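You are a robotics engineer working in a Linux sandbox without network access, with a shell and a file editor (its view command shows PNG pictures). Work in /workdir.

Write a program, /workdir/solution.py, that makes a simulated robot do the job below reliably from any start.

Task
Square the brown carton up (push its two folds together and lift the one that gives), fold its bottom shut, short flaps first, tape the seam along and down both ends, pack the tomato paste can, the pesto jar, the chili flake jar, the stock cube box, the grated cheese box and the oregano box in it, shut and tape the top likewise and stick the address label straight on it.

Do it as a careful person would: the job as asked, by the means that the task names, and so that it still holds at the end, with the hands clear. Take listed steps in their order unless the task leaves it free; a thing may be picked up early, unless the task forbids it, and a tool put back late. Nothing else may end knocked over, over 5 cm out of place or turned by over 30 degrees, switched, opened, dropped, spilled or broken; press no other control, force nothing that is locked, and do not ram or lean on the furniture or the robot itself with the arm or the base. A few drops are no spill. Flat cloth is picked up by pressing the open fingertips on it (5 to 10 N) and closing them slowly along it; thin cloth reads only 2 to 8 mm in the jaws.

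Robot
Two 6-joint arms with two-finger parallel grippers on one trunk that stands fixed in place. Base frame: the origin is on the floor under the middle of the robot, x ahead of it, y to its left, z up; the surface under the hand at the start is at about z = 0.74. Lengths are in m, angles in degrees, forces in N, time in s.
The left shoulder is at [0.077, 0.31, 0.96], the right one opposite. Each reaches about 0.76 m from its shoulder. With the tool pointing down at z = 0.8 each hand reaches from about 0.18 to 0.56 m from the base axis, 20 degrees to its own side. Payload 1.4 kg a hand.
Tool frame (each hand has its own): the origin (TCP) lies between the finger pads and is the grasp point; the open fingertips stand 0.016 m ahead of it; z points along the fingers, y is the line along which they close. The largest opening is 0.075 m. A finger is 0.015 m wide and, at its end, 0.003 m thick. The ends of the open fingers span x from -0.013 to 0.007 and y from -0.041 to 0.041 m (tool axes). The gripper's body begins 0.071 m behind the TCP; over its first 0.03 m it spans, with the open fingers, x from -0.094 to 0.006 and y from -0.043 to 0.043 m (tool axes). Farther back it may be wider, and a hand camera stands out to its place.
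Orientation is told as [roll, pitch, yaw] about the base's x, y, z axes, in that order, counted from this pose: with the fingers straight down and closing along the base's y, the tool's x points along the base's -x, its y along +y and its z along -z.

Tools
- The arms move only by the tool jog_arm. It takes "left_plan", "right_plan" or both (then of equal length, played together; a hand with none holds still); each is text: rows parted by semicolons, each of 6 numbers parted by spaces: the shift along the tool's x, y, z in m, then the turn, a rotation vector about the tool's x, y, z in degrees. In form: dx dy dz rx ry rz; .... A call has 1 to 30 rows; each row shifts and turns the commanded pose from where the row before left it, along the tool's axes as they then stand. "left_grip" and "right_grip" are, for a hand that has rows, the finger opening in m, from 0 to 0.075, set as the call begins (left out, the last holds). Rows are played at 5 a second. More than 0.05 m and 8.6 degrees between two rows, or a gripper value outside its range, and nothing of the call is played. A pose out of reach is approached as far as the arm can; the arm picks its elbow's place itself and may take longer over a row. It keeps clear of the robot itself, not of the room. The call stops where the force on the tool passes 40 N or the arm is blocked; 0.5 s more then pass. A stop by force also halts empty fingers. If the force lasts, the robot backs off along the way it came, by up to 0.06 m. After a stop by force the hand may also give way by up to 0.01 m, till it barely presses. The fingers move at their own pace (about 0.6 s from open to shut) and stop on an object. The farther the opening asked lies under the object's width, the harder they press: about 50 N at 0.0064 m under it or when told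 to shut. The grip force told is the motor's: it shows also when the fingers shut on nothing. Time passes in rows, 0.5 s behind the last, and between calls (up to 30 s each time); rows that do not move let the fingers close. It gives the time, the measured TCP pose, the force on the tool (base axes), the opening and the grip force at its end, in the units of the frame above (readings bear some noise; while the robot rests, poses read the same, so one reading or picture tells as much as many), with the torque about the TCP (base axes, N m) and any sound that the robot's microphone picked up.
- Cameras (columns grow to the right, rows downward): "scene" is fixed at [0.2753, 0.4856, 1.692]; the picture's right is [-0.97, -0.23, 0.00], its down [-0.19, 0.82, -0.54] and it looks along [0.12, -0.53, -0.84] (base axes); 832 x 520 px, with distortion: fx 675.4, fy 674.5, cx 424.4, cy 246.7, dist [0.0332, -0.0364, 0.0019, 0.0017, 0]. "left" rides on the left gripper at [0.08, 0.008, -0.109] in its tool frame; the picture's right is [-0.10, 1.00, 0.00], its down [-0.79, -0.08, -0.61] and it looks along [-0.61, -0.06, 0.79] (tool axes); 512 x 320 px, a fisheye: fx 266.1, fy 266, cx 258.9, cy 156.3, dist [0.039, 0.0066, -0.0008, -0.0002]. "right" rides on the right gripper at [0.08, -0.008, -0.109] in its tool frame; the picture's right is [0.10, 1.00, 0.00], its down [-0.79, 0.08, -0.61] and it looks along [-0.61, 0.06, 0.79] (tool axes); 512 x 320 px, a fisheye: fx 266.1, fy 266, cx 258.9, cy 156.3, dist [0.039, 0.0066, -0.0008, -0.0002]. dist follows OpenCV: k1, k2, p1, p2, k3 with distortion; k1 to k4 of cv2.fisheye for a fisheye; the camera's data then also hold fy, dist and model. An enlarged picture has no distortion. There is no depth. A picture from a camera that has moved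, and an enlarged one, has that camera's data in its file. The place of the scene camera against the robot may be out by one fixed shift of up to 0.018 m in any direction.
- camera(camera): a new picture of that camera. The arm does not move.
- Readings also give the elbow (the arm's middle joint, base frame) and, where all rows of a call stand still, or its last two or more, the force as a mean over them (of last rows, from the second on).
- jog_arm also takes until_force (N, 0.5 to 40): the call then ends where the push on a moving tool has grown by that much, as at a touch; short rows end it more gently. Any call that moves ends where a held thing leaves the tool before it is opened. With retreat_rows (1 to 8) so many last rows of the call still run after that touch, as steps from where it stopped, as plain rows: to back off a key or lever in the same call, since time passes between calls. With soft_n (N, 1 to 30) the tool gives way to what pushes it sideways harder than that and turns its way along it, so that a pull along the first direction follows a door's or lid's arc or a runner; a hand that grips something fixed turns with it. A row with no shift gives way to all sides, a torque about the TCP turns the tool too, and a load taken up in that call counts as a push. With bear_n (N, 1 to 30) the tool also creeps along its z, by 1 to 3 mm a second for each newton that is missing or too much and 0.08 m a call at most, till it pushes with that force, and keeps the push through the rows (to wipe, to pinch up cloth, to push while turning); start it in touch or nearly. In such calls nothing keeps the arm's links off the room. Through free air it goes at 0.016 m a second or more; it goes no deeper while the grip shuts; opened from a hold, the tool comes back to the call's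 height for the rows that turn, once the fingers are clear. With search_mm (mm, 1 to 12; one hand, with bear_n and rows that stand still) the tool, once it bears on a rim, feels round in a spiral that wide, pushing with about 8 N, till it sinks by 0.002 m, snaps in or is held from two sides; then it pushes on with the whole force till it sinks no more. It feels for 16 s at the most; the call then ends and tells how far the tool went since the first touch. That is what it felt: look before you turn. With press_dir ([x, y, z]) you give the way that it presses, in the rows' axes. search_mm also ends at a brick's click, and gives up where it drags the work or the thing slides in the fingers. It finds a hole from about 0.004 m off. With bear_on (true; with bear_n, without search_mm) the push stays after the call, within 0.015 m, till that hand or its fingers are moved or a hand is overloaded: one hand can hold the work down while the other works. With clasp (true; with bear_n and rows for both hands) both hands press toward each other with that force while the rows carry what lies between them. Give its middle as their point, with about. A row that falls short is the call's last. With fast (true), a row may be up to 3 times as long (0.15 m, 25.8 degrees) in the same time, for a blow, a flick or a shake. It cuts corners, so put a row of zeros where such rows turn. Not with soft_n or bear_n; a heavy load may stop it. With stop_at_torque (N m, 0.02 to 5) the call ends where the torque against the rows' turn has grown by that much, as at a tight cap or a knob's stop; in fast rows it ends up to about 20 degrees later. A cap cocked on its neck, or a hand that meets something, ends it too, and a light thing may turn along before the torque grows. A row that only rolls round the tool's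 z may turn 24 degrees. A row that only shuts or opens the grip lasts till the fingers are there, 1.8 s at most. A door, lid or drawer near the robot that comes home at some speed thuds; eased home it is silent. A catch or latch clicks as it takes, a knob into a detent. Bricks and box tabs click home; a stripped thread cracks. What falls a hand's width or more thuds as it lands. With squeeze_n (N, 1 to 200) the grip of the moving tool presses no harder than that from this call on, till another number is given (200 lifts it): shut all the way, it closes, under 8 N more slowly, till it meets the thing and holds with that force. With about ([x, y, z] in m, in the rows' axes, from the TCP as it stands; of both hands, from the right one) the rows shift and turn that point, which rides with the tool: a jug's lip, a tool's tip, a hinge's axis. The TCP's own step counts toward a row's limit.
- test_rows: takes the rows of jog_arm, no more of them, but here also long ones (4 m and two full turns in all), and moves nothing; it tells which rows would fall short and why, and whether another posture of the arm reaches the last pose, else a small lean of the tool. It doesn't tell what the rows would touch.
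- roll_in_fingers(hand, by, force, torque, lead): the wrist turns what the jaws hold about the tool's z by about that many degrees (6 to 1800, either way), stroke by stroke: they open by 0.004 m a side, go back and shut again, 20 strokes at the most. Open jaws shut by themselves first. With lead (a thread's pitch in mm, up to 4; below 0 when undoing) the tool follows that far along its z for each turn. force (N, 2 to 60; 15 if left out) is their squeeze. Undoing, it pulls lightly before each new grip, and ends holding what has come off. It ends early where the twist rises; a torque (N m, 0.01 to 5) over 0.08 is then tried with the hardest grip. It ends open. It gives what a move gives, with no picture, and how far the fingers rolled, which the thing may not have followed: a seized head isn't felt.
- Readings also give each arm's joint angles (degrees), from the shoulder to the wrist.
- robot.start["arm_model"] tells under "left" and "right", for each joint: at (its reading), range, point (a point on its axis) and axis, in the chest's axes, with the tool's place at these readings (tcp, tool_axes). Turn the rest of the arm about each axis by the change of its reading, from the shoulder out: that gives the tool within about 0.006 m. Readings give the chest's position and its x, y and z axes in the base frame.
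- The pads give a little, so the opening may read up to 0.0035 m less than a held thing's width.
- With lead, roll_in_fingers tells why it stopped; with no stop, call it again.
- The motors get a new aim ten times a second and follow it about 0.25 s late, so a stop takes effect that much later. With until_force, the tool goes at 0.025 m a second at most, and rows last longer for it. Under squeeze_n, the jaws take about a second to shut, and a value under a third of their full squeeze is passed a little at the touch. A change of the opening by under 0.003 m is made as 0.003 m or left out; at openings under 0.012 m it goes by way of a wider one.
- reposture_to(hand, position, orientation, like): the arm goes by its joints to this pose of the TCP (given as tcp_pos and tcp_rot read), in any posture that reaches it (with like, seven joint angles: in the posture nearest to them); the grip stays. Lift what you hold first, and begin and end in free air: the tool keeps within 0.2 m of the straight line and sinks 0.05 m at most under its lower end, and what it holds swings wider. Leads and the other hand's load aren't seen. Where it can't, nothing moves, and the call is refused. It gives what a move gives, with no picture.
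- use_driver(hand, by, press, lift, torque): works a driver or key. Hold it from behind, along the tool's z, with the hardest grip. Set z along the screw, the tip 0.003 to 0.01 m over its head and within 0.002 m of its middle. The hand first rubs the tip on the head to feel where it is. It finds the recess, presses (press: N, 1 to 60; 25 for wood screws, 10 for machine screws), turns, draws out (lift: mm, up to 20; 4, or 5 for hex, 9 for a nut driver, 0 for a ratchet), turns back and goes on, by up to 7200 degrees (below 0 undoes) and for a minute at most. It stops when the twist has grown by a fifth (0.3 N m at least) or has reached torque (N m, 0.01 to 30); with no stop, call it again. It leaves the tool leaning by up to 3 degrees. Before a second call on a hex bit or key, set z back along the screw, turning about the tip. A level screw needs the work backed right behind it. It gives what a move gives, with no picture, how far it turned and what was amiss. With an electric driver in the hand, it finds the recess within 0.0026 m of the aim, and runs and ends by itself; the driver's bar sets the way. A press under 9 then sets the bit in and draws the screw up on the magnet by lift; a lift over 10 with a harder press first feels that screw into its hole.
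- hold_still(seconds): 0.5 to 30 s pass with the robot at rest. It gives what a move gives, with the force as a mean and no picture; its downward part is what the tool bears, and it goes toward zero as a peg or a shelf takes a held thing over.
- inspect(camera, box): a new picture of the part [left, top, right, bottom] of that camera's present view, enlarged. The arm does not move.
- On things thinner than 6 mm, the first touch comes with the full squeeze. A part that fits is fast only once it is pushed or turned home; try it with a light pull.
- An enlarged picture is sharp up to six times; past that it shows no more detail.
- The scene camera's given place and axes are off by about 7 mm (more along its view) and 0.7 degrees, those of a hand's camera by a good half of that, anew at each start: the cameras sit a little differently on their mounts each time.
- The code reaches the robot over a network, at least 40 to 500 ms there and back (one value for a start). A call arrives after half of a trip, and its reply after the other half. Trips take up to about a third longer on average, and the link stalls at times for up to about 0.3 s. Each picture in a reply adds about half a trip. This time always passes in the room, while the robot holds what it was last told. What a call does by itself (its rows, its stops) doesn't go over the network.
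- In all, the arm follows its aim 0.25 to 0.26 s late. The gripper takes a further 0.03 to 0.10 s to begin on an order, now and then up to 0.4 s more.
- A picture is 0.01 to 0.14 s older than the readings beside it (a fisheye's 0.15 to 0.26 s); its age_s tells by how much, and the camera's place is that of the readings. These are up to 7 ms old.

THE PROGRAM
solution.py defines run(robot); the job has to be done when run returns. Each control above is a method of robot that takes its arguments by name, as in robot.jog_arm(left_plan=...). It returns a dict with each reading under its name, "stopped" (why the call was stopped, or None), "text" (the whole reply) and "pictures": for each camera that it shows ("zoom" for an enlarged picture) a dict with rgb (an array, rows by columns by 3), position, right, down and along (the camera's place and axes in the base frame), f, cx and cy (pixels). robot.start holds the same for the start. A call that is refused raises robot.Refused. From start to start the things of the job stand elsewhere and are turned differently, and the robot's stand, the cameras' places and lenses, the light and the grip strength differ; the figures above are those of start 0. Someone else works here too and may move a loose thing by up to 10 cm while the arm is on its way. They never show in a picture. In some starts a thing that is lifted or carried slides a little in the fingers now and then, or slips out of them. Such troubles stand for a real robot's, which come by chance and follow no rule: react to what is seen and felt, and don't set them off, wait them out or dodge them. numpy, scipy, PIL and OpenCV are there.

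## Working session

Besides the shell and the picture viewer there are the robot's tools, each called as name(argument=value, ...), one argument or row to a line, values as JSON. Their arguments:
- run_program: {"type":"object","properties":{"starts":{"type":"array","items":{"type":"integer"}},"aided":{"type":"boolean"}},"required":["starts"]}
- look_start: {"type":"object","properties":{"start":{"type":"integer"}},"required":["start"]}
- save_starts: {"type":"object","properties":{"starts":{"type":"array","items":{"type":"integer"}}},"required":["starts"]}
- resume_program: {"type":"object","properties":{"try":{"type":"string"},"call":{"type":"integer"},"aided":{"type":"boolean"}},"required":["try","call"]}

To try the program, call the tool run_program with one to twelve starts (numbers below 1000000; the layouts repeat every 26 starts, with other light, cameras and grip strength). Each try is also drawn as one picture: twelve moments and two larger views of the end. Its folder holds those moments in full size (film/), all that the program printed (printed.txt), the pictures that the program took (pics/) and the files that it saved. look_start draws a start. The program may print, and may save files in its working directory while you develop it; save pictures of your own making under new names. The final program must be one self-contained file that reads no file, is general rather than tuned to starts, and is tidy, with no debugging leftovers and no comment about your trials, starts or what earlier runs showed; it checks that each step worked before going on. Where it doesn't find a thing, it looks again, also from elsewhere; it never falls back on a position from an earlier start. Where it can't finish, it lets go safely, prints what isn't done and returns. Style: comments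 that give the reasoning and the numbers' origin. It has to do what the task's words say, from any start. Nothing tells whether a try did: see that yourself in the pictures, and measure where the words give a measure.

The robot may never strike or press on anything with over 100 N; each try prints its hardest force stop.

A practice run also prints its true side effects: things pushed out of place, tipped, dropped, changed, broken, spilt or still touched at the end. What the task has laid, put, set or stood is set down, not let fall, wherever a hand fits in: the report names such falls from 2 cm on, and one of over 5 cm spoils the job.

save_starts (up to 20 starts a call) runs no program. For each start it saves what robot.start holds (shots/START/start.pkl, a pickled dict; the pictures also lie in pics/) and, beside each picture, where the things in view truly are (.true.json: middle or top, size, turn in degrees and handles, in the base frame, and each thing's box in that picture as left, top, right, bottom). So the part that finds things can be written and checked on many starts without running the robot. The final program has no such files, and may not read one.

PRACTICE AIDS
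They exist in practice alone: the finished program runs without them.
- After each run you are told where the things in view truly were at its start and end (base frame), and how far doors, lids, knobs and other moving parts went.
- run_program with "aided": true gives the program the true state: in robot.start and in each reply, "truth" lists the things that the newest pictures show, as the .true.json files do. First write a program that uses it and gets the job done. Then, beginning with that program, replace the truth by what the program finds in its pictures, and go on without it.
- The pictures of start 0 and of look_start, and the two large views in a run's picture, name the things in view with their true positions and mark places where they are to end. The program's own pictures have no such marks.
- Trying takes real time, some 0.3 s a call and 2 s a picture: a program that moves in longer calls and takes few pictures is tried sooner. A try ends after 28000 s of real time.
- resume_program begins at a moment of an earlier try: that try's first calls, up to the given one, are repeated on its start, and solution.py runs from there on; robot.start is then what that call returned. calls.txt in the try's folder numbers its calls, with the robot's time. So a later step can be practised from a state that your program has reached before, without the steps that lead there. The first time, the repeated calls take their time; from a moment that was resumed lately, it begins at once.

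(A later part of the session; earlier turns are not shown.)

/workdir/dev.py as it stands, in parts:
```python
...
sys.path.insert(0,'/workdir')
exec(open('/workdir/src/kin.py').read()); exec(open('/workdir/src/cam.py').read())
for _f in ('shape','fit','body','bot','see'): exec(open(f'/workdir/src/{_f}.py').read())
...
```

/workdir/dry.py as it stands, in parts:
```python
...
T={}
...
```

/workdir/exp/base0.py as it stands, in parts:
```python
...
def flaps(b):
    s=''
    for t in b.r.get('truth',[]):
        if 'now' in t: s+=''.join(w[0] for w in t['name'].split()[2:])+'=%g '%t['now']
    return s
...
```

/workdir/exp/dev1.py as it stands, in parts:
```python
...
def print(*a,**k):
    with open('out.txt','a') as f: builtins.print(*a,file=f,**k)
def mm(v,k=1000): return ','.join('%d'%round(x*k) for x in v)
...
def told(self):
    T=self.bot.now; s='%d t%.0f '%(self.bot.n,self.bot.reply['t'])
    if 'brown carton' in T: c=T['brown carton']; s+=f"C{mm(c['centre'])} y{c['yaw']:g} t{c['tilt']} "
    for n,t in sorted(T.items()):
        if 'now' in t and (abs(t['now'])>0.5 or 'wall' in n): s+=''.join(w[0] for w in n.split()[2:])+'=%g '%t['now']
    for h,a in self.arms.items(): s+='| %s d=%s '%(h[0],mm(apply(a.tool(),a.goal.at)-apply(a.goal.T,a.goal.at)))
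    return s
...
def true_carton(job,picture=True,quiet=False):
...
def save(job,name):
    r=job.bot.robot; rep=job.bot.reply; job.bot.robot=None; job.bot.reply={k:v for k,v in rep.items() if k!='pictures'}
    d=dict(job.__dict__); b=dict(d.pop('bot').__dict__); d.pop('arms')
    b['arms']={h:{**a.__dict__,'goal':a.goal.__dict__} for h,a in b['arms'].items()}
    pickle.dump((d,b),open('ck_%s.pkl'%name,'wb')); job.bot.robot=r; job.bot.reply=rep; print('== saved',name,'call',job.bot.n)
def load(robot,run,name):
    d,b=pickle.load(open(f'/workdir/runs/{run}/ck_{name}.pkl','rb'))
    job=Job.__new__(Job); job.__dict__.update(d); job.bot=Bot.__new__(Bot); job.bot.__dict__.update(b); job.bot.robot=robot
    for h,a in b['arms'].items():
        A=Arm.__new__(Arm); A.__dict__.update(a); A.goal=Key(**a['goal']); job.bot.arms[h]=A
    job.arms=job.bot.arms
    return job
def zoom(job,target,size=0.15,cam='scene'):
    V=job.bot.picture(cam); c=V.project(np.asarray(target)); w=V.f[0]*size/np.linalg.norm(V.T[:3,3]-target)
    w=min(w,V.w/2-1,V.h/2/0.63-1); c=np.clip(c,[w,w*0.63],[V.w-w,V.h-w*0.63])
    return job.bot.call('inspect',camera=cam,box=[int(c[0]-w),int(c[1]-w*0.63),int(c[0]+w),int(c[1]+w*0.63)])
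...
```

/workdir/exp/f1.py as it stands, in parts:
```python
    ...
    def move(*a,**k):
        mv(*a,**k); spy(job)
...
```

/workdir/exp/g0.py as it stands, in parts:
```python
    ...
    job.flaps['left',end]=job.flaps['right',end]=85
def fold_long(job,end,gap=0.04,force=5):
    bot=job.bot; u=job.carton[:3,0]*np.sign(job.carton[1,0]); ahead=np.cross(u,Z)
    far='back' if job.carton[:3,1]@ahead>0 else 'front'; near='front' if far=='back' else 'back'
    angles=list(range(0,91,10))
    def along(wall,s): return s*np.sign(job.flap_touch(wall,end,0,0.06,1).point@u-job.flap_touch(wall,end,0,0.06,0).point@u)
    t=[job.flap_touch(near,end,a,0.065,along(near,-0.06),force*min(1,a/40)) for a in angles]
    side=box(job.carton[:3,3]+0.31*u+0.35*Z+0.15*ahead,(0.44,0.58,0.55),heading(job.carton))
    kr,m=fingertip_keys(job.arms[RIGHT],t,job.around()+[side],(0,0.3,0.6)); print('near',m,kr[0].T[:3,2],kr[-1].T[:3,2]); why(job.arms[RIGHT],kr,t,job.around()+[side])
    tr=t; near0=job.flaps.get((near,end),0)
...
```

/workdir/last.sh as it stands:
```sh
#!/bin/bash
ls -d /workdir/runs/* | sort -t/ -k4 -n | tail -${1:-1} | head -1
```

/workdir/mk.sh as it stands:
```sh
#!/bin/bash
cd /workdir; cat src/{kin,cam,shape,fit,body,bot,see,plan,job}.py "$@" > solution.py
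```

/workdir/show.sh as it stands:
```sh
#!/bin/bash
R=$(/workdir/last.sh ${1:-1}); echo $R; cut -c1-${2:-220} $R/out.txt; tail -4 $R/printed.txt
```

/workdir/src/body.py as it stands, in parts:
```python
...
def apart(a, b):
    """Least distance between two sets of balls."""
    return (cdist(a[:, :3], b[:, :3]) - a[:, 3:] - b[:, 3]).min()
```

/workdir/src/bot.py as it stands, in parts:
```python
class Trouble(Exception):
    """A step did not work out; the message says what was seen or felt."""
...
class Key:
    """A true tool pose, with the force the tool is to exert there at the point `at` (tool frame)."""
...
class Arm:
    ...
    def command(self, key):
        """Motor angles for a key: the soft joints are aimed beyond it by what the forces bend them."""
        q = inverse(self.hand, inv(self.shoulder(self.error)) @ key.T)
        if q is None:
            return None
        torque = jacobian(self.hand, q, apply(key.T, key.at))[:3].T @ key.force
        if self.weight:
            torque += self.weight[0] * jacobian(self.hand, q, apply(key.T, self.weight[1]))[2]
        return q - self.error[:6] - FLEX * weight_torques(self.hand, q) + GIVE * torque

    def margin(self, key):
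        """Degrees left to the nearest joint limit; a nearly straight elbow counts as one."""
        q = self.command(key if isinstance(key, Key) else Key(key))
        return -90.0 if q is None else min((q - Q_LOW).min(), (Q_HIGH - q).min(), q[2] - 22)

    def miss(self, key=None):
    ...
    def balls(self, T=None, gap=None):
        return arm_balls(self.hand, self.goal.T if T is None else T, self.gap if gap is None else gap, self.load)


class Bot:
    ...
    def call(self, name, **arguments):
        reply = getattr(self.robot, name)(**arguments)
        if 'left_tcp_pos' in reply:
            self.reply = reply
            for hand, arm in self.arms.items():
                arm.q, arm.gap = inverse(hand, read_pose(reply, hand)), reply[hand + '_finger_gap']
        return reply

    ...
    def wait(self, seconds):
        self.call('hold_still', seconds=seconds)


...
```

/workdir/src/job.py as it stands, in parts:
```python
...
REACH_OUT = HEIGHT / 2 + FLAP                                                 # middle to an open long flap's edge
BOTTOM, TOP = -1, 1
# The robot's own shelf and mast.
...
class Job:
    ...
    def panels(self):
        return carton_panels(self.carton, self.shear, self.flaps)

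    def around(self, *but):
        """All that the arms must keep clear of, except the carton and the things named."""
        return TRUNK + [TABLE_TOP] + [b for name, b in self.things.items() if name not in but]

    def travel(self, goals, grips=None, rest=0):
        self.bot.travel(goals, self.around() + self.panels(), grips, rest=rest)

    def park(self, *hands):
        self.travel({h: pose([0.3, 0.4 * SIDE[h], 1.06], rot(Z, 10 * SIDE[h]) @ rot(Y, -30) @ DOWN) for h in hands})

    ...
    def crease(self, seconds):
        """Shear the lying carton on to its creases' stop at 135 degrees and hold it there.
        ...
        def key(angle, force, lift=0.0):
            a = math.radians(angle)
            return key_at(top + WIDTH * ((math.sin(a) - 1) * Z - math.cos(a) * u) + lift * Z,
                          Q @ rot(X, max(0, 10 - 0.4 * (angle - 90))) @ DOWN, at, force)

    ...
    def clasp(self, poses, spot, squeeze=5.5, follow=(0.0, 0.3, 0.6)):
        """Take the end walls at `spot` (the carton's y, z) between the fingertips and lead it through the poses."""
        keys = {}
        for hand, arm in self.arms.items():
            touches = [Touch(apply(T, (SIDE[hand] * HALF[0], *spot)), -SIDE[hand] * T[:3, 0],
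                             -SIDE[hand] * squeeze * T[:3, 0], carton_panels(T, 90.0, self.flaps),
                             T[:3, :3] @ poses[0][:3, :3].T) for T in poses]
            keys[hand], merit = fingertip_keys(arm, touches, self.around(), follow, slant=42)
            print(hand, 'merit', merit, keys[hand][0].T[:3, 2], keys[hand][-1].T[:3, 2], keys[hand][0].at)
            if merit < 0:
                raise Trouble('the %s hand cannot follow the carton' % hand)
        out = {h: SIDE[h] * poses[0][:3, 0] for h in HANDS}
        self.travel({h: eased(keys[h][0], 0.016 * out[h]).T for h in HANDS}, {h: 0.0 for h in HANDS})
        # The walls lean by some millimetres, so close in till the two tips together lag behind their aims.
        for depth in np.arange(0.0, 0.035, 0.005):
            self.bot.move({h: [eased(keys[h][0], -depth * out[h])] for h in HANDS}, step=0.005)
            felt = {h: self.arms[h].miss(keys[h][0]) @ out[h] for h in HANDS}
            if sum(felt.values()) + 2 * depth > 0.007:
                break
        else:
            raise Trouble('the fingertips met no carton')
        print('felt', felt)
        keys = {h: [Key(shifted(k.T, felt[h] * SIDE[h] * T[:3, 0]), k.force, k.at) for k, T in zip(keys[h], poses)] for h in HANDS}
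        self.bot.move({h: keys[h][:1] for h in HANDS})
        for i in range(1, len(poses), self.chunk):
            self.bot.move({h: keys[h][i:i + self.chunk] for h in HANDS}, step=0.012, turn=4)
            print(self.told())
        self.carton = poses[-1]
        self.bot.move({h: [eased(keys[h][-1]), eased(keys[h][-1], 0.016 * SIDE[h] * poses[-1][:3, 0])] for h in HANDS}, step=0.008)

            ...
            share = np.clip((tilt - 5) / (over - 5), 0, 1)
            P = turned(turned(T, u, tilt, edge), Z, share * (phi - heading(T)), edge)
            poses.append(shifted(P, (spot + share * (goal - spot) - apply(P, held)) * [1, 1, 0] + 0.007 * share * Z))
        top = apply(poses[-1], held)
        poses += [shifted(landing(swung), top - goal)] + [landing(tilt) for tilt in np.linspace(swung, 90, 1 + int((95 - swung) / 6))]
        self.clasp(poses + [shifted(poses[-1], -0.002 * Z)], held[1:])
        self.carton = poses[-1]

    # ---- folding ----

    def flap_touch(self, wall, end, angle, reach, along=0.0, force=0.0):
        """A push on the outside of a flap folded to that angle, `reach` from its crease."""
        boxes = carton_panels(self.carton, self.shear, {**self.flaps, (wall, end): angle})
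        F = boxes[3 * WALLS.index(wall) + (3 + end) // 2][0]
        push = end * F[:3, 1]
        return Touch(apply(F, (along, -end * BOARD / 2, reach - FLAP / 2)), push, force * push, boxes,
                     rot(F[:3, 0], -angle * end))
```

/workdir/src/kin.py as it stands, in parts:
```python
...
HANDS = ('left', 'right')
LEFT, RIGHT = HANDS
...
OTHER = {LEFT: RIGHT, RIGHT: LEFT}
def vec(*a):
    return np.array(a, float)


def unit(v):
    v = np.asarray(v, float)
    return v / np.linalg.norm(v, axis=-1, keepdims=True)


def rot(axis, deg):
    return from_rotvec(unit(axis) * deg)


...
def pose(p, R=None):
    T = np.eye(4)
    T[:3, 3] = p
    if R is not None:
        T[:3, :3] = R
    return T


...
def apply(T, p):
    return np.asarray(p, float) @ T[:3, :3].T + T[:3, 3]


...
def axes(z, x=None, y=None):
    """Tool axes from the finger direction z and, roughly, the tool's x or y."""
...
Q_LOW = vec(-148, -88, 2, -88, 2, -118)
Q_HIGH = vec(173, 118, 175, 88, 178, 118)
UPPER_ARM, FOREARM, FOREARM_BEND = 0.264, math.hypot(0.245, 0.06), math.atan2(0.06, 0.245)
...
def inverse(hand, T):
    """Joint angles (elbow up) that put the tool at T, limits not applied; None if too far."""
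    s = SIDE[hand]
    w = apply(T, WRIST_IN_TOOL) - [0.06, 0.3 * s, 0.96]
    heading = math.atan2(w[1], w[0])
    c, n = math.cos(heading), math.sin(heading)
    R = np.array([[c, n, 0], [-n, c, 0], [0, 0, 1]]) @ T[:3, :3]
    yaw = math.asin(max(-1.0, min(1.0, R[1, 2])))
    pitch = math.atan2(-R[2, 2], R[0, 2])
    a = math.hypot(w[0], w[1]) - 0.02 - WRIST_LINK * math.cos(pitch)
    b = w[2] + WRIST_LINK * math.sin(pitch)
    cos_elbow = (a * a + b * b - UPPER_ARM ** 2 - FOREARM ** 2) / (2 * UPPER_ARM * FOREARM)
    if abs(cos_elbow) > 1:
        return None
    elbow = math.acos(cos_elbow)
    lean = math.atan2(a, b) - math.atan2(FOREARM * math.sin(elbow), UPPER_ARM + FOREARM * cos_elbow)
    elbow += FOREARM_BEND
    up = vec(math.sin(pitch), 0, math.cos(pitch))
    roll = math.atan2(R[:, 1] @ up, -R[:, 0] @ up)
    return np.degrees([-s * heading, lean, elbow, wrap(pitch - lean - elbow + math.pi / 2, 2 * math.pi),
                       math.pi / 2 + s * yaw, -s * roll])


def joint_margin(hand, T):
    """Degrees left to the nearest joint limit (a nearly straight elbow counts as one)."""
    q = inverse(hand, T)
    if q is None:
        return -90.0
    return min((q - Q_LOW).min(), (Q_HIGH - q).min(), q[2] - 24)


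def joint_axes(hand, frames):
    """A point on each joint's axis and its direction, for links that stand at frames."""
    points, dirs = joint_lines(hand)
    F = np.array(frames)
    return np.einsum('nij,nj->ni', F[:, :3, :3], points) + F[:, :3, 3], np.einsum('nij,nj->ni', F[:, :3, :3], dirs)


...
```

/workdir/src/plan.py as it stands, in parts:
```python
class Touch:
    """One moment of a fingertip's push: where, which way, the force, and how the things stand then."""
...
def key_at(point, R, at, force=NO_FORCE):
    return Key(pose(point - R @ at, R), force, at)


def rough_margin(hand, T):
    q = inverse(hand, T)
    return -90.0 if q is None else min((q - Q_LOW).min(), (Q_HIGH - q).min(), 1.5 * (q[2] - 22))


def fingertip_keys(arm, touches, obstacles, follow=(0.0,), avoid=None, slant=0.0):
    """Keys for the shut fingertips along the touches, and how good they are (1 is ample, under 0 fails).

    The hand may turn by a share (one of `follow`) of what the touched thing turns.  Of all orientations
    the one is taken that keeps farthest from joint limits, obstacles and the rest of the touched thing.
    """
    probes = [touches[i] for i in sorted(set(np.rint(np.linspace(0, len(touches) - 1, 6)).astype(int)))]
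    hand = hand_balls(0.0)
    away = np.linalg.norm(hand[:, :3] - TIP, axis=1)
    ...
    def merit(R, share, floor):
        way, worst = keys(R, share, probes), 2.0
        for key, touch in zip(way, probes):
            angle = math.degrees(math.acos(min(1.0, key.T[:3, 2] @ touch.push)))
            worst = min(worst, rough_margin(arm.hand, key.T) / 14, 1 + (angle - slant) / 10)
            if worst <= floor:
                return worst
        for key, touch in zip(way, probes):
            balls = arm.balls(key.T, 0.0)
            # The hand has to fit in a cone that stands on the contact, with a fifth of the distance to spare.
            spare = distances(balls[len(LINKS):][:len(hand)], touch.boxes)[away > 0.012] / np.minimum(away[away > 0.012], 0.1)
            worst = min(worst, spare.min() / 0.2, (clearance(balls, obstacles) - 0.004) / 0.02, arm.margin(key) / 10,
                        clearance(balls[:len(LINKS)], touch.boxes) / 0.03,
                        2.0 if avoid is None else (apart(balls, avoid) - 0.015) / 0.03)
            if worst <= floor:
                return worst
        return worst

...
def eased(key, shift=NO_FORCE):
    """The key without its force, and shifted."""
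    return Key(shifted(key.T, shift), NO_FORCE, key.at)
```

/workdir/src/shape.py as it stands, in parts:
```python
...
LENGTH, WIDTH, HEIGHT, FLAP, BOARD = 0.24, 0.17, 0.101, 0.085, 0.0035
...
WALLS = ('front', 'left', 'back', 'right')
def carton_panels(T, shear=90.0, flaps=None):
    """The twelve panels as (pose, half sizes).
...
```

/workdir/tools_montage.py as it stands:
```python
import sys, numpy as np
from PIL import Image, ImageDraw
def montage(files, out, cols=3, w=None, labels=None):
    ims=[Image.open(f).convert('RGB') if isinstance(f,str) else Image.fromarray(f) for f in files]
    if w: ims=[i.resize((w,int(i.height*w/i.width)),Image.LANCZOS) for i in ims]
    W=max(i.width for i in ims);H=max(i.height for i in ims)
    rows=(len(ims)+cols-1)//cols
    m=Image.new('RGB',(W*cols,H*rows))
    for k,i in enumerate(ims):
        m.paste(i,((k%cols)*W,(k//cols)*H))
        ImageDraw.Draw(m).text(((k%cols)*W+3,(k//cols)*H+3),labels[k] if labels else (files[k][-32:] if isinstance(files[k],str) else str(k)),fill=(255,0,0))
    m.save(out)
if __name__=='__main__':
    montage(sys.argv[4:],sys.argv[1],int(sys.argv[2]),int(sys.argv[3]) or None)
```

```bash
cd /workdir; ./show.sh | grep -v "^  q"
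```

```text
/workdir/runs/049_start7
left 0.4511511983313583 [ 0.402 -0.402 -0.823] [ 0.402 -0.402 -0.823]
right 0.5936036561863709 [ 0.233  0.459 -0.858] [ 0.233  0.459 -0.858]
84 t200 C340,-109,876 y-90 t90 bw=92.3 fbf=-1.4 lbf=145.7 lw=87.7 rbf=145.6 rw=87.7 | l d=-3,7,-1 | r d=-1,-5,-4 
true carton 428,-108,877 phi 0.3 moved 0,1,0 [0.2 0.  0.1] res 0.0009 88 t210 C341,-109,876 y-90 t90 bbf=-1.4 fbf=-1.4 rbf=88.8 rw=87.7 | l d=0,2,2 | r d=0,0,-2 
left merit 1.6146815976246836 [ 0.245 -0.628 -0.739] [ 0.426 -0.524 -0.737] [ 0.007 -0.003  0.016]
right merit 1.8421521118039281 [ 0.021  0.616 -0.788] [ 0.021  0.616 -0.788] [ 0.007 -0.003  0.016]
felt {'left': np.float64(-0.0025488178140668652), 'right': np.float64(-0.003138572900737882)}
94 t222 C348,-123,879 y-75 t90 bw=92.3 lbf=88.8 lw=87.7 rbf=88.7 rw=87.7 | l d=1,0,4 | r d=-2,0,-1 
95 t223 C361,-140,878 y-61 t90 bw=92.3 lbf=88.7 lw=87.7 rbf=88.7 rw=87.7 | l d=2,0,3 | r d=-1,-1,-3 
true carton 437,-97,876 phi 29.0 moved -3,3,1 [ 0.   0.1 -1. ] res 0.0007 98 t228 C361,-140,876 y-61 t90 fbf=-1.4 ftf=0.8 rbf=88.7 rw=87.7 | l d=-1,0,3 | r d=1,0,-1 
== saved short call 98
near 1.849293493543281 [ 0.37   0.847 -0.382] [ 0.148  0.724 -0.673]
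far (2, 35, 0, 0)
apart [np.float64(0.152), np.float64(0.126), np.float64(0.1), np.float64(0.077), np.float64(0.059), np.float64(0.046), np.float64(0.037), np.float64(0.033), np.float64(0.032), np.float64(0.031)]
102 t237 C422,-167,876 y-25 t90 bbf=43.4 bw=92.3 fbf=5.9 ftf=2.3 lbf=88.7 lw=87.7 rbf=88.7 rw=87.7 | l d=-6,9,-3 | r d=-2,-12,-13 
104 t239 C434,-164,876 y-3 t90 bbf=90.3 bw=91.9 fbf=4.2 ftf=1.9 lbf=90.2 lw=88.1 rbf=90.2 rw=88.1 | l d=-3,11,2 | r d=-5,-13,-11 
107 t242 C434,-166,876 y-3 t90 bbf=90.3 btf=-0.8 bw=91.9 fbf=1.5 lbf=90.2 lw=88.1 rbf=90.2 rw=88.1 | l d=-4,8,2 | r d=0,0,-4 
true carton 438,-80,876 phi 87.3 moved 2,17,0 [ 0.  -0.1 58.3] res 0.0008 109 t246 C434,-167,876 y-3 t90 bbf=90.3 btf=-0.9 bw=91.9 fbf=1.5 lbf=90.2 lw=88.1 rbf=90.2 rw=88.1 | l d=-3,8,2 | r d=1,0,-2 
== saved long call 111
```

```bash
cd /workdir
python3 - <<'EOF'
s=open('exp/g0.py').read()
i=s.index('def fold_long')
s=s[:i]+'''def fold_long(job,end,gap=0.04,force=5,s0=0.03):
    bot=job.bot; u=job.carton[:3,0]*np.sign(job.carton[1,0]); ahead=np.cross(u,Z)
    far='back' if job.carton[:3,1]@ahead>0 else 'front'; near='front' if far=='back' else 'back'
    angles=[0,10,20,30,38,45,52,60,70,80,90]; lead=[0,10,20,32,45,58,72,84,90,90,90]
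    def along(wall,s): return s*np.sign(job.flap_touch(wall,end,0,0.06,1).point@u-job.flap_touch(wall,end,0,0.06,0).point@u)
    t=[job.flap_touch(far,end,a,0.085-gap/2,along(far,s0+0.02),force*min(1,a/40)) for a in angles]
    best=None
    for pitch in range(25,85,5):
      for twist in (0,15,30,45):
        ks=[]
        for a,tt in zip(angles,t):
            s=max(0,1-a/60)
            R=rot(Z,-twist*s)@axes(-Z*math.cos(math.radians(pitch))-u*math.sin(math.radians(pitch)),y=ahead)
            if R[:,0]@Z<0: R=R@rot(Z,180)
            ks.append(key_at(tt.point,R,vec(0.001,gap/2*np.sign(R[:,1]@ahead),0.016),tt.force))
        m=min(min(job.arms[LEFT].margin(k)/12 for k in ks),2)-abs(pitch-45)/100-twist/200
        if best is None or m>best[0]: best=(m,pitch,twist,ks)
    print('far',best[:3]); kl=best[3]
    tr=[job.flap_touch(near,end,a,0.055,along(near,s0-0.02),force*1.15*min(1,a/40)) for a in lead]
    kr,m=fingertip_keys(job.arms[RIGHT],tr,job.around(),(0,0.3,0.6),avoid=job.arms[LEFT].balls(kl[-1].T,gap)); print('near',m,kr[0].T[:3,2],kr[-1].T[:3,2])
    job.travel({RIGHT:eased(kr[0],-0.015*tr[0].push).T,LEFT:eased(kl[0],-0.012*t[0].push+0.03*Z).T},{LEFT:gap,RIGHT:0})
    print('apart',mm([apart(job.arms[LEFT].balls(a.T,gap),job.arms[RIGHT].balls(b.T)) for a,b in zip(kl,kr)]))
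    bot.move({LEFT:[eased(kl[0],-0.012*t[0].push)]})
    for i in range(0,11,4):
        bot.move({RIGHT:kr[i:i+4],LEFT:kl[i:i+4]}); bot.call('camera',camera='scene'); print(job.told())
    k=kl[-1]; k=Key(k.T,-14*Z,vec(0.001,0,0.016)); bot.move({LEFT:[k]})
    bot.move({RIGHT:[eased(kr[-1]),eased(kr[-1],0.04*Z-0.02*u)]}); bot.call('camera',camera='scene'); print(job.told())
    job.flaps[near,end]=job.flaps[far,end]=90
'''
open('exp/g0.py','w').write(s)
EOF
cat > exp/f3.py <<'EOF'
def run(robot):
    job=load(robot,'049_start7','short'); bot=job.bot; job.chunk=4
    job.flaps['left',-1]=job.flaps['right',-1]=88.7
    fold_long(job,BOTTOM)
    job.park(RIGHT); true_carton(job); zoom(job,job.carton[:3,3]+0.05*Z,0.2)
    save(job,'long')
EOF
./mk.sh exp/dev1.py exp/g0.py exp/f3.py; python3 dry.py 7 2>&1 | tail -3; cat tmp/dry/out.txt | tail -12
```

```text
  File "/workdir/solution.py", line 669, in travel
    raise Trouble('no free way for the %s hand to %s' % (hand, np.round(goals[hand][:3, 3], 2)))
Trouble: no free way for the left hand to [ 0.48 -0.01  1.03]
far (np.float64(-3.777470136989534), 35, 0)
near 0.5495117221490862 [ 0.826  0.432 -0.363] [ 0.233  0.104 -0.967]
```

```bash
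cd /workdir; sed -i '/if R\[:,0\]@Z<0/d; s/abs(pitch-45)/abs(pitch-35)/' exp/g0.py; ./mk.sh exp/dev1.py exp/g0.py exp/f3.py; python3 dry.py 7 2>&1 | tail -3; cat tmp/dry/out.txt | tail -12
```

```text
dry ok, robot time 14, cpu 3
far (2.0, 35, 0)
near 0.3875968152888374 [ 0.889  0.336 -0.312] [ 0.675  0.218 -0.705]
apart 136,116,97,78,62,52,46,42,37,33,29
t6
t7
t8
t11
== saved long call 112
```

resume_program(
  try="runs/049_start7",
  call=98,
  aided=true,
)

```text
start 7: the program ran to its end; ended at 250 s after 15 calls; force stops 0; side effects: parcel left bottom is still touched; parcel front bottom is still touched; picture: runs/050_start7/film.png
truly, at the start (base frame, m): brown carton middle [0.451, -0.115, 0.742], turned -85.0 degrees; tomato paste can middle [0.545, 0.136, 0.78], turned 83.0 degrees; brown carton inside top [0.407, -0.119, 0.828], turned -85.0 degrees; pesto jar middle [0.447, 0.14, 0.782], turned 88.0 degrees; chili flake jar middle [0.349, 0.143, 0.784], turned 93.0 degrees; stock cube box middle [0.548, 0.236, 0.764], turned 87.0 degrees; grated cheese box middle [0.45, 0.24, 0.778], turned 92.0 degrees; oregano box middle [0.352, 0.243, 0.774], turned 86.0 degrees; address label middle [0.608, -0.493, 0.815], turned -89.0 degrees; brown carton front bottom flap middle [0.357, -0.123, 0.742], turned to 0.0 degrees (shut 90.0, open 0.0); brown carton left bottom flap middle [0.358, -0.088, 0.749], turned to 0.0 degrees (shut 90.0, open 0.0); brown carton back bottom flap middle [0.373, -0.293, 0.752], turned to 0.0 degrees (shut 90.0, open 0.0); brown carton left wall middle [0.448, -0.08, 0.749], turned to 2.0 degrees (shut 90.0, open 0.0); brown carton back wall middle [0.467, -0.284, 0.752], turned to 178.0 degrees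 (shut 90.0, open 0.0); brown carton left top flap middle [0.537, -0.072, 0.749], turned to 0.0 degrees (shut 90.0, open 0.0); brown carton front top flap middle [0.544, -0.106, 0.742], turned to 0.0 degrees (shut 90.0, open 0.0)
truly, at the end (base frame, m): brown carton middle [0.421, -0.119, 0.876], turned -33.0 degrees; tomato paste can middle [0.545, 0.137, 0.78], turned 83.0 degrees; brown carton inside top [0.468, -0.046, 0.921], turned -33.0 degrees; pesto jar middle [0.446, 0.142, 0.782], turned 88.0 degrees; chili flake jar middle [0.349, 0.143, 0.784], turned 93.0 degrees; stock cube box middle [0.548, 0.236, 0.764], turned 87.0 degrees; grated cheese box middle [0.45, 0.24, 0.778], turned 92.0 degrees; oregano box middle [0.352, 0.243, 0.774], turned 86.0 degrees; address label middle [0.608, -0.493, 0.815], turned -89.0 degrees; brown carton left bottom flap middle [0.399, -0.003, 0.903], turned to 118.2 degrees (shut 90.0, open 0.0); brown carton left wall middle [0.368, 0.019, 0.876], turned to 88.2 degrees (shut 90.0, open 0.0); brown carton front bottom flap middle [0.42, -0.12, 0.97], turned to -1.9 degrees (shut 90.0, open 0.0); brown carton back bottom flap middle [0.507, 0.004, 0.963], turned to 34.1 degrees (shut 90.0, open 0.0); brown carton back wall middle [0.52, 0.024, 0.876], turned to 91.8 degrees (shut 90.0, open 0.0); brown carton left top flap middle [0.368, 0.019, 0.787], turned to -0.0 degrees (shut 90.0, open 0.0); brown carton right bottom flap middle [0.537, -0.089, 0.924], turned to 88.5 degrees (shut 90.0, open 0.0)
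truly, parts that move: brown carton front bottom flap turns from 90 (shut) to 0 (open) degrees: 0 at the start, -2 to 14.3 on the way, -1.9 at the end; brown carton left bottom flap turns from 90 (shut) to 0 (open) degrees: 0 at the start, 0 to 145.8 on the way, 118.2 at the end; brown carton back bottom flap turns from 90 (shut) to 0 (open) degrees: 0 at the start, -1.5 to 73.5 on the way, 34.1 at the end; brown carton left wall turns from 90 (shut) to 0 (open) degrees: 2 at the start, 2 to 88.8 on the way, 88.2 at the end; brown carton back wall turns from 90 (shut) to 0 (open) degrees: 178 at the start, 91.2 to 178 on the way, 91.8 at the end; brown carton left top flap turns from 90 (shut) to 0 (open) degrees: 0 at the start, 0 to 0 on the way, -0 at the end; brown carton front top flap turns from 90 (shut) to 0 (open) degrees: 0 at the start, -11.1 to 0.8 on the way, 0.5 at the end; brown carton right bottom flap turns from 90 (shut) to 0 (open) degrees: 76.2 at the start, 76.2 to 145.6 on the way, 88.5 at the end
```

```bash
cd /workdir; ./show.sh | grep -v "^  q"; ls $(./last.sh)/pics
```

```text
/workdir/runs/050_start7
far (2.0, 35, 0)
near 0.3875968152888374 [ 0.889  0.336 -0.312] [ 0.675  0.218 -0.705]
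apart 136,116,97,78,62,52,46,42,37,33,29
102 t238 C390,-152,876 y-50 t90 bbf=25.4 bw=92.3 fbf=14.2 lbf=88.7 lw=87.7 rbf=88.7 | l d=10,7,3 | r d=-2,-6,-14 
104 t240 C418,-131,875 y-43 t90 bbf=73.5 bw=91.9 fbf=2.7 ftf=-11.1 lbf=88.7 lw=88.1 rbf=89.3 | l d=2,13,-4 | r d=-8,-7,-13 
106 t242 C417,-131,876 y-45 t90 bbf=34.2 bw=91.4 lbf=101.7 lw=88.6 | l d=-11,10,-9 | r d=-18,-11,-26 
109 t245 C421,-119,876 y-33 t90 bbf=34.1 bw=91.9 fbf=-2 lbf=118.1 lw=88.1 rbf=88.5 | l d=-19,24,-21 | r d=2,0,-4 
true carton 468,-46,877 phi 57.1 moved 32,52,0 [ 0.1 -0.2 28.1] res 0.0007 111 t249 C421,-119,876 y-33 t90 bbf=34.1 bw=91.8 fbf=-1.9 lbf=118.2 lw=88.2 rbf=88.5 | l d=-19,24,-21 | r d=0,0,-2 
== saved long call 113
131_scene.json
131_scene.png
135_scene.json
135_scene.png
137_scene.json
137_scene.png
139_scene.json
139_scene.png
142_scene.json
142_scene.png
144_scene.json
144_scene.png
145_scene.json
145_scene.png
146_zoom.json
146_zoom.png
```

```bash
cd /workdir; d=$(./last.sh); python3 tools_montage.py tmp/m.png 3 600 $d/pics/13[1579]_scene.png $d/pics/142_scene.png $d/pics/146_zoom.png
```

```text
(no output)
```

View /workdir/tmp/m.png

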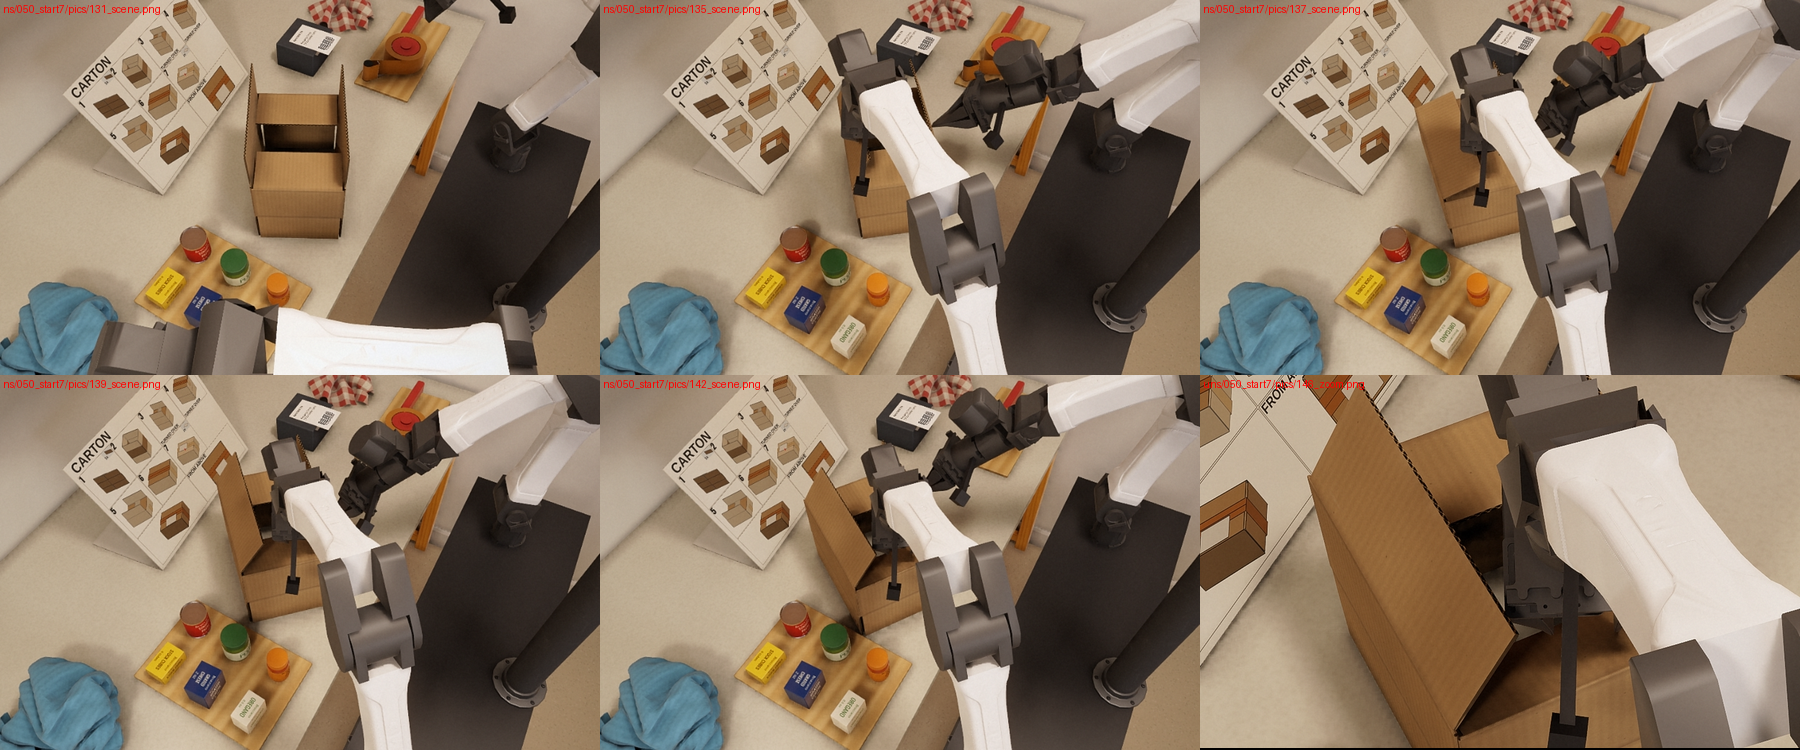

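```bash
cd /workdir; cat >> src/job.py <<'EOF'

    def fold(self, walls, end, angle, seconds):
        """Fold two opposite flaps in to that angle and let them take a set.

        The empty carton slides at a fifth of the force that a flap needs, so both hands push at once
        and on one line.
        """
        if self.flap_touch(walls[0], end, 0, 0).push[1] > 0:
            walls = walls[::-1]
        angles = np.linspace(min(self.flaps.get((w, end), 0.0) for w in walls), angle, 12)
        middle = np.mean([self.flap_touch(w, end, 0, 0).point for w in walls], 0)
        across = self.flap_touch(walls[0], end, 0, 0).push
        fence = pose(middle + 0.17 * Z, axes(Z, x=across)), vec(0.001, 0.1, 0.15)
        keys = {}
        for hand, wall in zip(HANDS, walls):
            touch = self.flap_touch(wall, end, 0, 0)
            along = (middle - touch.point) @ (self.flap_touch(wall, end, 0, 0, 1.0).point - touch.point)
            touches = [self.flap_touch(wall, end, a, 0.06, along, min(i, 3.5)) for i, a in enumerate(angles)]
            keys[hand], merit = fingertip_keys(self.arms[hand], touches, self.around() + [fence], (0, 0.3, 0.6))
            print(hand, 'merit', merit, keys[hand][0].T[:3, 2], keys[hand][-1].T[:3, 2])
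            if merit < 0:
                raise Trouble('the %s hand cannot follow its flap' % hand)
        self.travel({h: eased(k[0], -0.016 * unit(k[1].force)).T for h, k in keys.items()}, {h: 0.0 for h in HANDS})
        for i in range(0, 12, self.chunk):
            self.bot.move({h: k[i:i + self.chunk] for h, k in keys.items()})
            print(self.told())
        self.bot.wait(seconds)
        back = [i for i, a in enumerate(angles) if a > SET * angle - 12][::-1]
        self.bot.move({h: [eased(k[i]) for i in back] + [eased(k[back[-1]], -0.02 * unit(k[back[-1]].force))] for h, k in keys.items()})
        self.flaps.update({(w, end): SET * angle for w in walls})
EOF
sed -i 's/^BOTTOM, TOP = -1, 1/BOTTOM, TOP = -1, 1\nSET = 0.61                          # share of a fold that a crease keeps/' src/job.py
cat >> exp/g0.py <<'EOF'
def hold_down(job,end,s=0.0,gap=0.06,force=16,pitch=35):
    bot=job.bot; u=job.carton[:3,0]*np.sign(job.carton[1,0]); ahead=np.cross(u,Z)
    top=job.carton[:3,3]+0.053*Z+s*u
    R=axes(-Z*math.cos(math.radians(pitch))-u*math.sin(math.radians(pitch)),y=ahead); at=vec(0.007,0,0.016)
    job.travel({LEFT:key_at(top+0.065*Z,R,at).T},{LEFT:gap})
    bot.move({LEFT:[key_at(top+0.04*Z,R,at),key_at(top+0.02*Z,R,at,-force*0.5*Z),key_at(top,R,at,-force*Z)]},step=0.01)
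    job.flaps['front',end]=job.flaps['back',end]=90
EOF
cat > exp/f3.py <<'EOF'
def run(robot):
    job=load(robot,'049_start7','short'); bot=job.bot; job.chunk=3
    job.flaps['left',-1]=job.flaps['right',-1]=88.7
    job.fold(('front','back'),BOTTOM,90,8)
    job.park(LEFT,RIGHT); true_carton(job); save(job,'long')
    hold_down(job,BOTTOM); true_carton(job); zoom(job,job.carton[:3,3]+0.05*Z,0.2)
    save(job,'held')
EOF
./mk.sh exp/dev1.py exp/g0.py exp/f3.py; python3 dry.py 7 2>&1 | tail -3; cat tmp/dry/out.txt | tail -12
```

```text
dry ok, robot time 20, cpu 3
left merit 0.8528719452021388 [-0.093 -0.988 -0.12 ] [ 0.2   -0.826 -0.528]
right merit 1.2594143478248159 [ 0.358  0.509 -0.783] [ 0.358  0.509 -0.783]
t5
t6
t7
t8
== saved long call 106
== saved held call 110
```

resume_program(
  try="runs/049_start7",
  call=98,
  aided=true,
)

```text
start 7: the program crashed; ended at 256 s after 9 calls; force stops 0; side effects: none; picture: runs/051_start7/film.png
truly, at the start (base frame, m): brown carton middle [0.451, -0.115, 0.742], turned -85.0 degrees; tomato paste can middle [0.545, 0.136, 0.78], turned 83.0 degrees; brown carton inside top [0.407, -0.119, 0.828], turned -85.0 degrees; pesto jar middle [0.447, 0.14, 0.782], turned 88.0 degrees; chili flake jar middle [0.349, 0.143, 0.784], turned 93.0 degrees; stock cube box middle [0.548, 0.236, 0.764], turned 87.0 degrees; grated cheese box middle [0.45, 0.24, 0.778], turned 92.0 degrees; oregano box middle [0.352, 0.243, 0.774], turned 86.0 degrees; address label middle [0.608, -0.493, 0.815], turned -89.0 degrees; brown carton front bottom flap middle [0.357, -0.123, 0.742], turned to 0.0 degrees (shut 90.0, open 0.0); brown carton left bottom flap middle [0.358, -0.088, 0.749], turned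 to 0.0 degrees (shut 90.0, open 0.0); brown carton back bottom flap middle [0.373, -0.293, 0.752], turned to 0.0 degrees (shut 90.0, open 0.0); brown carton left wall middle [0.448, -0.08, 0.749], turned to 2.0 degrees (shut 90.0, open 0.0); brown carton back wall middle [0.467, -0.284, 0.752], turned to 178.0 degrees (shut 90.0, open 0.0); brown carton left top flap middle [0.537, -0.072, 0.749], turned to 0.0 degrees (shut 90.0, open 0.0); brown carton front top flap middle [0.544, -0.106, 0.742], turned to 0.0 degrees (shut 90.0, open 0.0)
truly, at the end (base frame, m): brown carton middle [0.409, -0.113, 0.876], turned -60.0 degrees; tomato paste can middle [0.545, 0.137, 0.78], turned 83.0 degrees; brown carton inside top [0.485, -0.07, 0.921], turned -60.0 degrees; pesto jar middle [0.446, 0.142, 0.782], turned 88.0 degrees; chili flake jar middle [0.349, 0.143, 0.784], turned 93.0 degrees; stock cube box middle [0.548, 0.236, 0.764], turned 87.0 degrees; grated cheese box middle [0.45, 0.24, 0.778], turned 92.0 degrees; oregano box middle [0.352, 0.243, 0.774], turned 86.0 degrees; address label middle [0.608, -0.493, 0.815], turned -89.0 degrees; brown carton front bottom flap middle [0.414, -0.111, 0.97], turned to 6.7 degrees (shut 90.0, open 0.0); red tape gun middle [0.402, -0.629, 0.778], turned 90.0 degrees; brown carton right bottom flap middle [0.527, -0.141, 0.924], turned to 88.8 degrees (shut 90.0, open 0.0); brown carton right wall middle [0.547, -0.179, 0.876], turned to 87.7 degrees (shut 90.0, open 0.0); packing board middle [0.403, -0.628, 0.744], turned -90.0 degrees; goods board middle [0.448, 0.19, 0.744], turned 88.0 degrees; brown carton front top flap middle [0.409, -0.114, 0.783], turned to -0.3 degrees (shut 90.0, open 0.0)
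truly, parts that move: brown carton front bottom flap turns from 90 (shut) to 0 (open) degrees: 0 at the start, -1.4 to 20.1 on the way, 6.7 at the end; brown carton left bottom flap turns from 90 (shut) to 0 (open) degrees: 0 at the start, 0 to 88.7 on the way, 88.7 at the end; brown carton back bottom flap turns from 90 (shut) to 0 (open) degrees: 0 at the start, -1.4 to 77 on the way, 44.4 at the end; brown carton left wall turns from 90 (shut) to 0 (open) degrees: 2 at the start, 2 to 87.8 on the way, 87.7 at the end; brown carton back wall turns from 90 (shut) to 0 (open) degrees: 178 at the start, 92.2 to 178 on the way, 92.3 at the end; brown carton left top flap turns from 90 (shut) to 0 (open) degrees: 0 at the start, 0 to 0 on the way, 0 at the end; brown carton front top flap turns from 90 (shut) to 0 (open) degrees: 0 at the start, -0.3 to 0.8 on the way, -0.3 at the end; brown carton right bottom flap turns from 90 (shut) to 0 (open) degrees: 88.7 at the start, 88.7 to 89.4 on the way, 88.8 at the end
Traceback (most recent call last):
  File "solution.py", line 1356, in run
    hold_down(job,BOTTOM); true_carton(job); zoom(job,job.carton[:3,3]+0.05*Z,0.2)
    ~~~~~~~~~^^^^^^^^^^^^
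  File "solution.py", line 1348, in hold_down
    job.travel({LEFT:key_at(top+0.065*Z,R,at).T},{LEFT:gap})
    ~~~~~~~~~~^^^^^^^^^^^^^^^^^^^^^^^^^^^^^^^^^^^^^^^^^^^^^^
  File "solution.py", line 999, in travel
    self.bot.travel(goals, self.around() + self.panels(), grips, rest=rest)
    ~~~~~~~~~~~~~~~^^^^^^^^^^^^^^^^^^^^^^^^^^^^^^^^^^^^^^^^^^^^^^^^^^^^^^^^
  File "solution.py", line 669, in travel
    raise Trouble('no free way for the %s hand to %s' % (hand, np.round(goals[hand][:3, 3], 2)))
<run_path>.Trouble: no free way for the left hand to [ 0.48 -0.07  1.01]
```

```bash
cd /workdir; ./show.sh | grep -v "^  q"; ls $(./last.sh)/pics
```

```text
/workdir/runs/051_start7
left merit 0.8528719452021388 [-0.093 -0.988 -0.12 ] [ 0.2   -0.826 -0.528]
right merit 1.2594143478248159 [ 0.358  0.509 -0.783] [ 0.358  0.509 -0.783]
100 t237 C360,-140,876 y-61 t90 bbf=8.8 bw=92.3 fbf=10 lbf=88.7 lw=87.7 rbf=88.7 rw=87.7 | l d=4,3,0 | r d=-3,-3,-6 
101 t238 C365,-138,876 y-61 t90 bbf=32.8 bw=92.3 fbf=20.1 lbf=88.7 lw=87.7 rbf=88.7 rw=87.7 | l d=11,3,1 | r d=-18,-11,-16 
102 t240 C385,-127,876 y-60 t90 bbf=71.6 bw=92.3 fbf=8 lbf=88.7 lw=87.7 rbf=89.3 rw=87.7 | l d=5,2,1 | r d=-21,-12,-22 
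103 t241 C407,-114,875 y-60 t90 bbf=76.9 bw=92.2 fbf=6.8 lbf=88.7 lw=87.8 rbf=89.4 rw=87.8 | l d=2,2,0 | r d=-2,-3,-3 
true carton 485,-70,876 phi 29.9 moved 48,27,0 [-0.1  0.1  0.9] res 0.0009 107 t256 C409,-113,876 y-60 t90 fbf=6.7 rbf=88.8 rw=87.7 | l d=0,1,2 | r d=0,1,-3 
== saved long call 107
    ~~~~~~~~~~~~~~~^^^^^^^^^^^^^^^^^^^^^^^^^^^^^^^^^^^^^^^^^^^^^^^^^^^^^^^^
  File "solution.py", line 669, in travel
    raise Trouble('no free way for the %s hand to %s' % (hand, np.round(goals[hand][:3, 3], 2)))
<run_path>.Trouble: no free way for the left hand to [ 0.48 -0.07  1.01]
132_scene.json
132_scene.png
143_scene.json
143_scene.png
```

```bash
cd /workdir; python3 - <<'EOF'
s=open('src/job.py').read()
i=s.index('    # ---- folding ----')
s=s[:i]+'''    # ---- folding ----

    def flap_touch(self, wall, end, angle, reach, force=0.0, along=0.0):
        """A push on the outside of a flap folded to that angle, `reach` from its crease."""
        boxes = carton_panels(self.carton, self.shear, {**self.flaps, (wall, end): angle})
        F = boxes[3 * WALLS.index(wall) + (3 + end) // 2][0]
        push = end * F[:3, 1]
        return Touch(apply(F, (along, -end * BOARD / 2, reach - FLAP / 2)), push, force * push, boxes,
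                     rot(F[:3, 0], -angle * end))

    def fold(self, wall, end, angle, seconds):
        """Fold a flap in to that angle and let it take a set.

        The empty carton slides at a fifth of the force that a flap needs, so the other hand backs the
        opposite wall, on the line of the push.
        """
        bot, reach = self.bot, 0.066
        opposite = WALLS[WALLS.index(wall) - 2]
        force = CREASE * (LENGTH if wall in ('front', 'back') else WIDTH) / reach
        angles = np.linspace(self.flaps.get((wall, end), 0.0), angle, 12)
        touches = [self.flap_touch(wall, end, a, reach, force * min(i, 1)) for i, a in enumerate(angles)]
        prop = self.flap_touch(opposite, end, 0, -0.012)
        along = np.cross(Z, prop.push)
        prop.point, prop.boxes = prop.point + along * ((touches[0].point - prop.point) @ along), self.panels()
        hand = LEFT if prop.push[1] > 0 else RIGHT
        other = OTHER[hand]
        keys, merit = fingertip_keys(self.arms[hand], touches, self.around(), (0, 0.3, 0.6), slant=(0, 60))
        (backing,), merit2 = fingertip_keys(self.arms[other], [prop], self.around(), slant=(0, 60),
                                            avoid=np.vstack([self.arms[hand].balls(k.T, 0.0) for k in keys[::5] + keys[-1:]]))
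        print(hand, 'merit', merit, merit2, keys[0].T[:3, 2], keys[-1].T[:3, 2], backing.T[:3, 2])
        if min(merit, merit2) < 0:
            raise Trouble('the hands cannot reach the %s flap' % wall)
        self.travel({hand: eased(keys[0], -0.016 * touches[0].push).T, other: eased(backing, -0.016 * prop.push).T},
                    {h: 0.0 for h in HANDS})
        backs = [Key(backing.T, prop.push * max(0.0, -k.force @ prop.push), backing.at) for k in keys]
        for i in range(0, 12, self.chunk):
            bot.move({hand: keys[i:i + self.chunk], other: backs[i:i + self.chunk]})
            print(self.told())
        bot.wait(seconds)
        self.flaps[wall, end] = rest = SET * (angle - 10)
        back = [i for i, a in enumerate(angles) if a > rest - 12][::-1]
        bot.move({hand: [eased(keys[i]) for i in back] + [eased(keys[back[-1]], -0.016 * touches[back[-1]].push)],
                  other: [backs[0]] * len(back) + [eased(backing, -0.016 * prop.push)]})
'''
s=s.replace("SET = 0.61                          # share of a fold that a crease keeps","SET = 0.655                         # share of a fold beyond 10 degrees that a crease keeps\nCREASE = 1.2                        # N m that a metre of crease takes to fold")
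s=s.replace("follow, slant=42)","follow, slant=(42, 90))")
open('src/job.py','w').write(s)
s=open('src/plan.py').read()
s=s.replace("avoid=None, slant=0.0)","avoid=None, slant=(0, 90))").replace("1 + (angle - slant) / 10)","1 + (angle - slant[0]) / 10, 1 + (slant[1] - angle) / 20)")
open('src/plan.py','w').write(s)
EOF
sed -i 's/slant=(0, 60)/slant=(-20, 50)/' src/job.py
cat > exp/f3.py <<'EOF'
def run(robot):
    job=load(robot,'049_start7','short'); bot=job.bot; job.chunk=3
    job.flaps['left',-1]=job.flaps['right',-1]=88.7
    job.fold('front',BOTTOM,90,1)
    job.fold('back',BOTTOM,90,1)
    job.park(LEFT,RIGHT); true_carton(job); save(job,'long')
    hold_down(job,BOTTOM); true_carton(job); zoom(job,job.carton[:3,3]+0.05*Z,0.2)
    save(job,'held')
EOF
./mk.sh exp/dev1.py exp/g0.py exp/f3.py; python3 dry.py 7 2>&1 | tail -3; cat tmp/dry/out.txt | tail -12
```

```text
    for way in sorted(far, key=lambda w: len(w) * 30 + np.abs(inverse(hand, w[-1]) - here).max())[:5]:
                                                              ~~~~~~~~~~~~~~~~~~~~~^~~~~~
TypeError: unsupported operand type(s) for -: 'NoneType' and 'float'
right merit 1.8302083014411572 1.01631998357431 [ 0.824  0.263 -0.501] [ 0.539  0.105 -0.836] [-0.224 -0.943 -0.246]
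```

```bash
cd /workdir; python3 - <<'EOF'
s=open('src/kin.py').read()
s=s.replace('''"""Joint angles (elbow up) that put the tool at T, limits not applied; None if too far."""''','''"""Joint angles (elbow up) that put the tool at T, limits not applied; too far bends the elbow backward."""''')
s=s.replace('''    if abs(cos_elbow) > 1:
        return None
    elbow = math.acos(cos_elbow)
    lean = math.atan2(a, b) - math.atan2(FOREARM * math.sin(elbow), UPPER_ARM + FOREARM * cos_elbow)
''','''    elbow = math.acos(max(cos_elbow, -1.0)) if cos_elbow <= 1 else -math.sqrt(2 * (cos_elbow - 1))
    lean = math.atan2(a, b) - math.atan2(FOREARM * math.sin(elbow), UPPER_ARM + FOREARM * math.cos(elbow))
''')
i=s.index('def joint_margin'); j=s.index('def joint_axes')
s=s[:i]+'''def joint_margin(q):
    """Degrees left to the nearest joint limit; each 2 mm that the arm can still stretch count as one."""
    bend = math.radians(q[2]) - FOREARM_BEND
    stretch = math.copysign((UPPER_ARM + FOREARM) * (1 - math.cos(bend / 2)), bend)
    return min((q - Q_LOW).min(), (Q_HIGH - q).min(), 500 * stretch - 1)


'''+s[j:]
open('src/kin.py','w').write(s)
s=open('src/bot.py').read()
s=s.replace('''        if q is None:
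            return None
''','')
s=s.replace('''        """Degrees left to the nearest joint limit; a nearly straight elbow counts as one."""
        q = self.command(key if isinstance(key, Key) else Key(key))
        return -90.0 if q is None else min((q - Q_LOW).min(), (Q_HIGH - q).min(), q[2] - 22)
''','''        return joint_margin(self.command(key if isinstance(key, Key) else Key(key)))
''')
open('src/bot.py','w').write(s)
s=open('src/plan.py').read()
i=s.index('def rough_margin'); j=s.index('def fingertip_keys')
s=s[:i]+s[j:]
s=s.replace("rough_margin(arm.hand, key.T)","joint_margin(inverse(arm.hand, key.T))")
open('src/plan.py','w').write(s)
EOF
./mk.sh exp/dev1.py exp/g0.py exp/f3.py; python3 dry.py 7 2>&1 | tail -3; cat tmp/dry/out.txt | tail -12
```

```text
dry ok, robot time 30, cpu 2
right merit 1.8302083014411572 0.8787944904746041 [ 0.824  0.263 -0.501] [ 0.539  0.105 -0.836] [-0.161 -0.967 -0.198]
t5
t6
t7
t8
left merit 0.6961948825967521 1.5036554132593807 [-0.142 -0.983 -0.116] [ 0.163 -0.813 -0.559] [ 0.735  0.256 -0.628]
t14
t15
t16
t17
== saved long call 113
== saved held call 117
```

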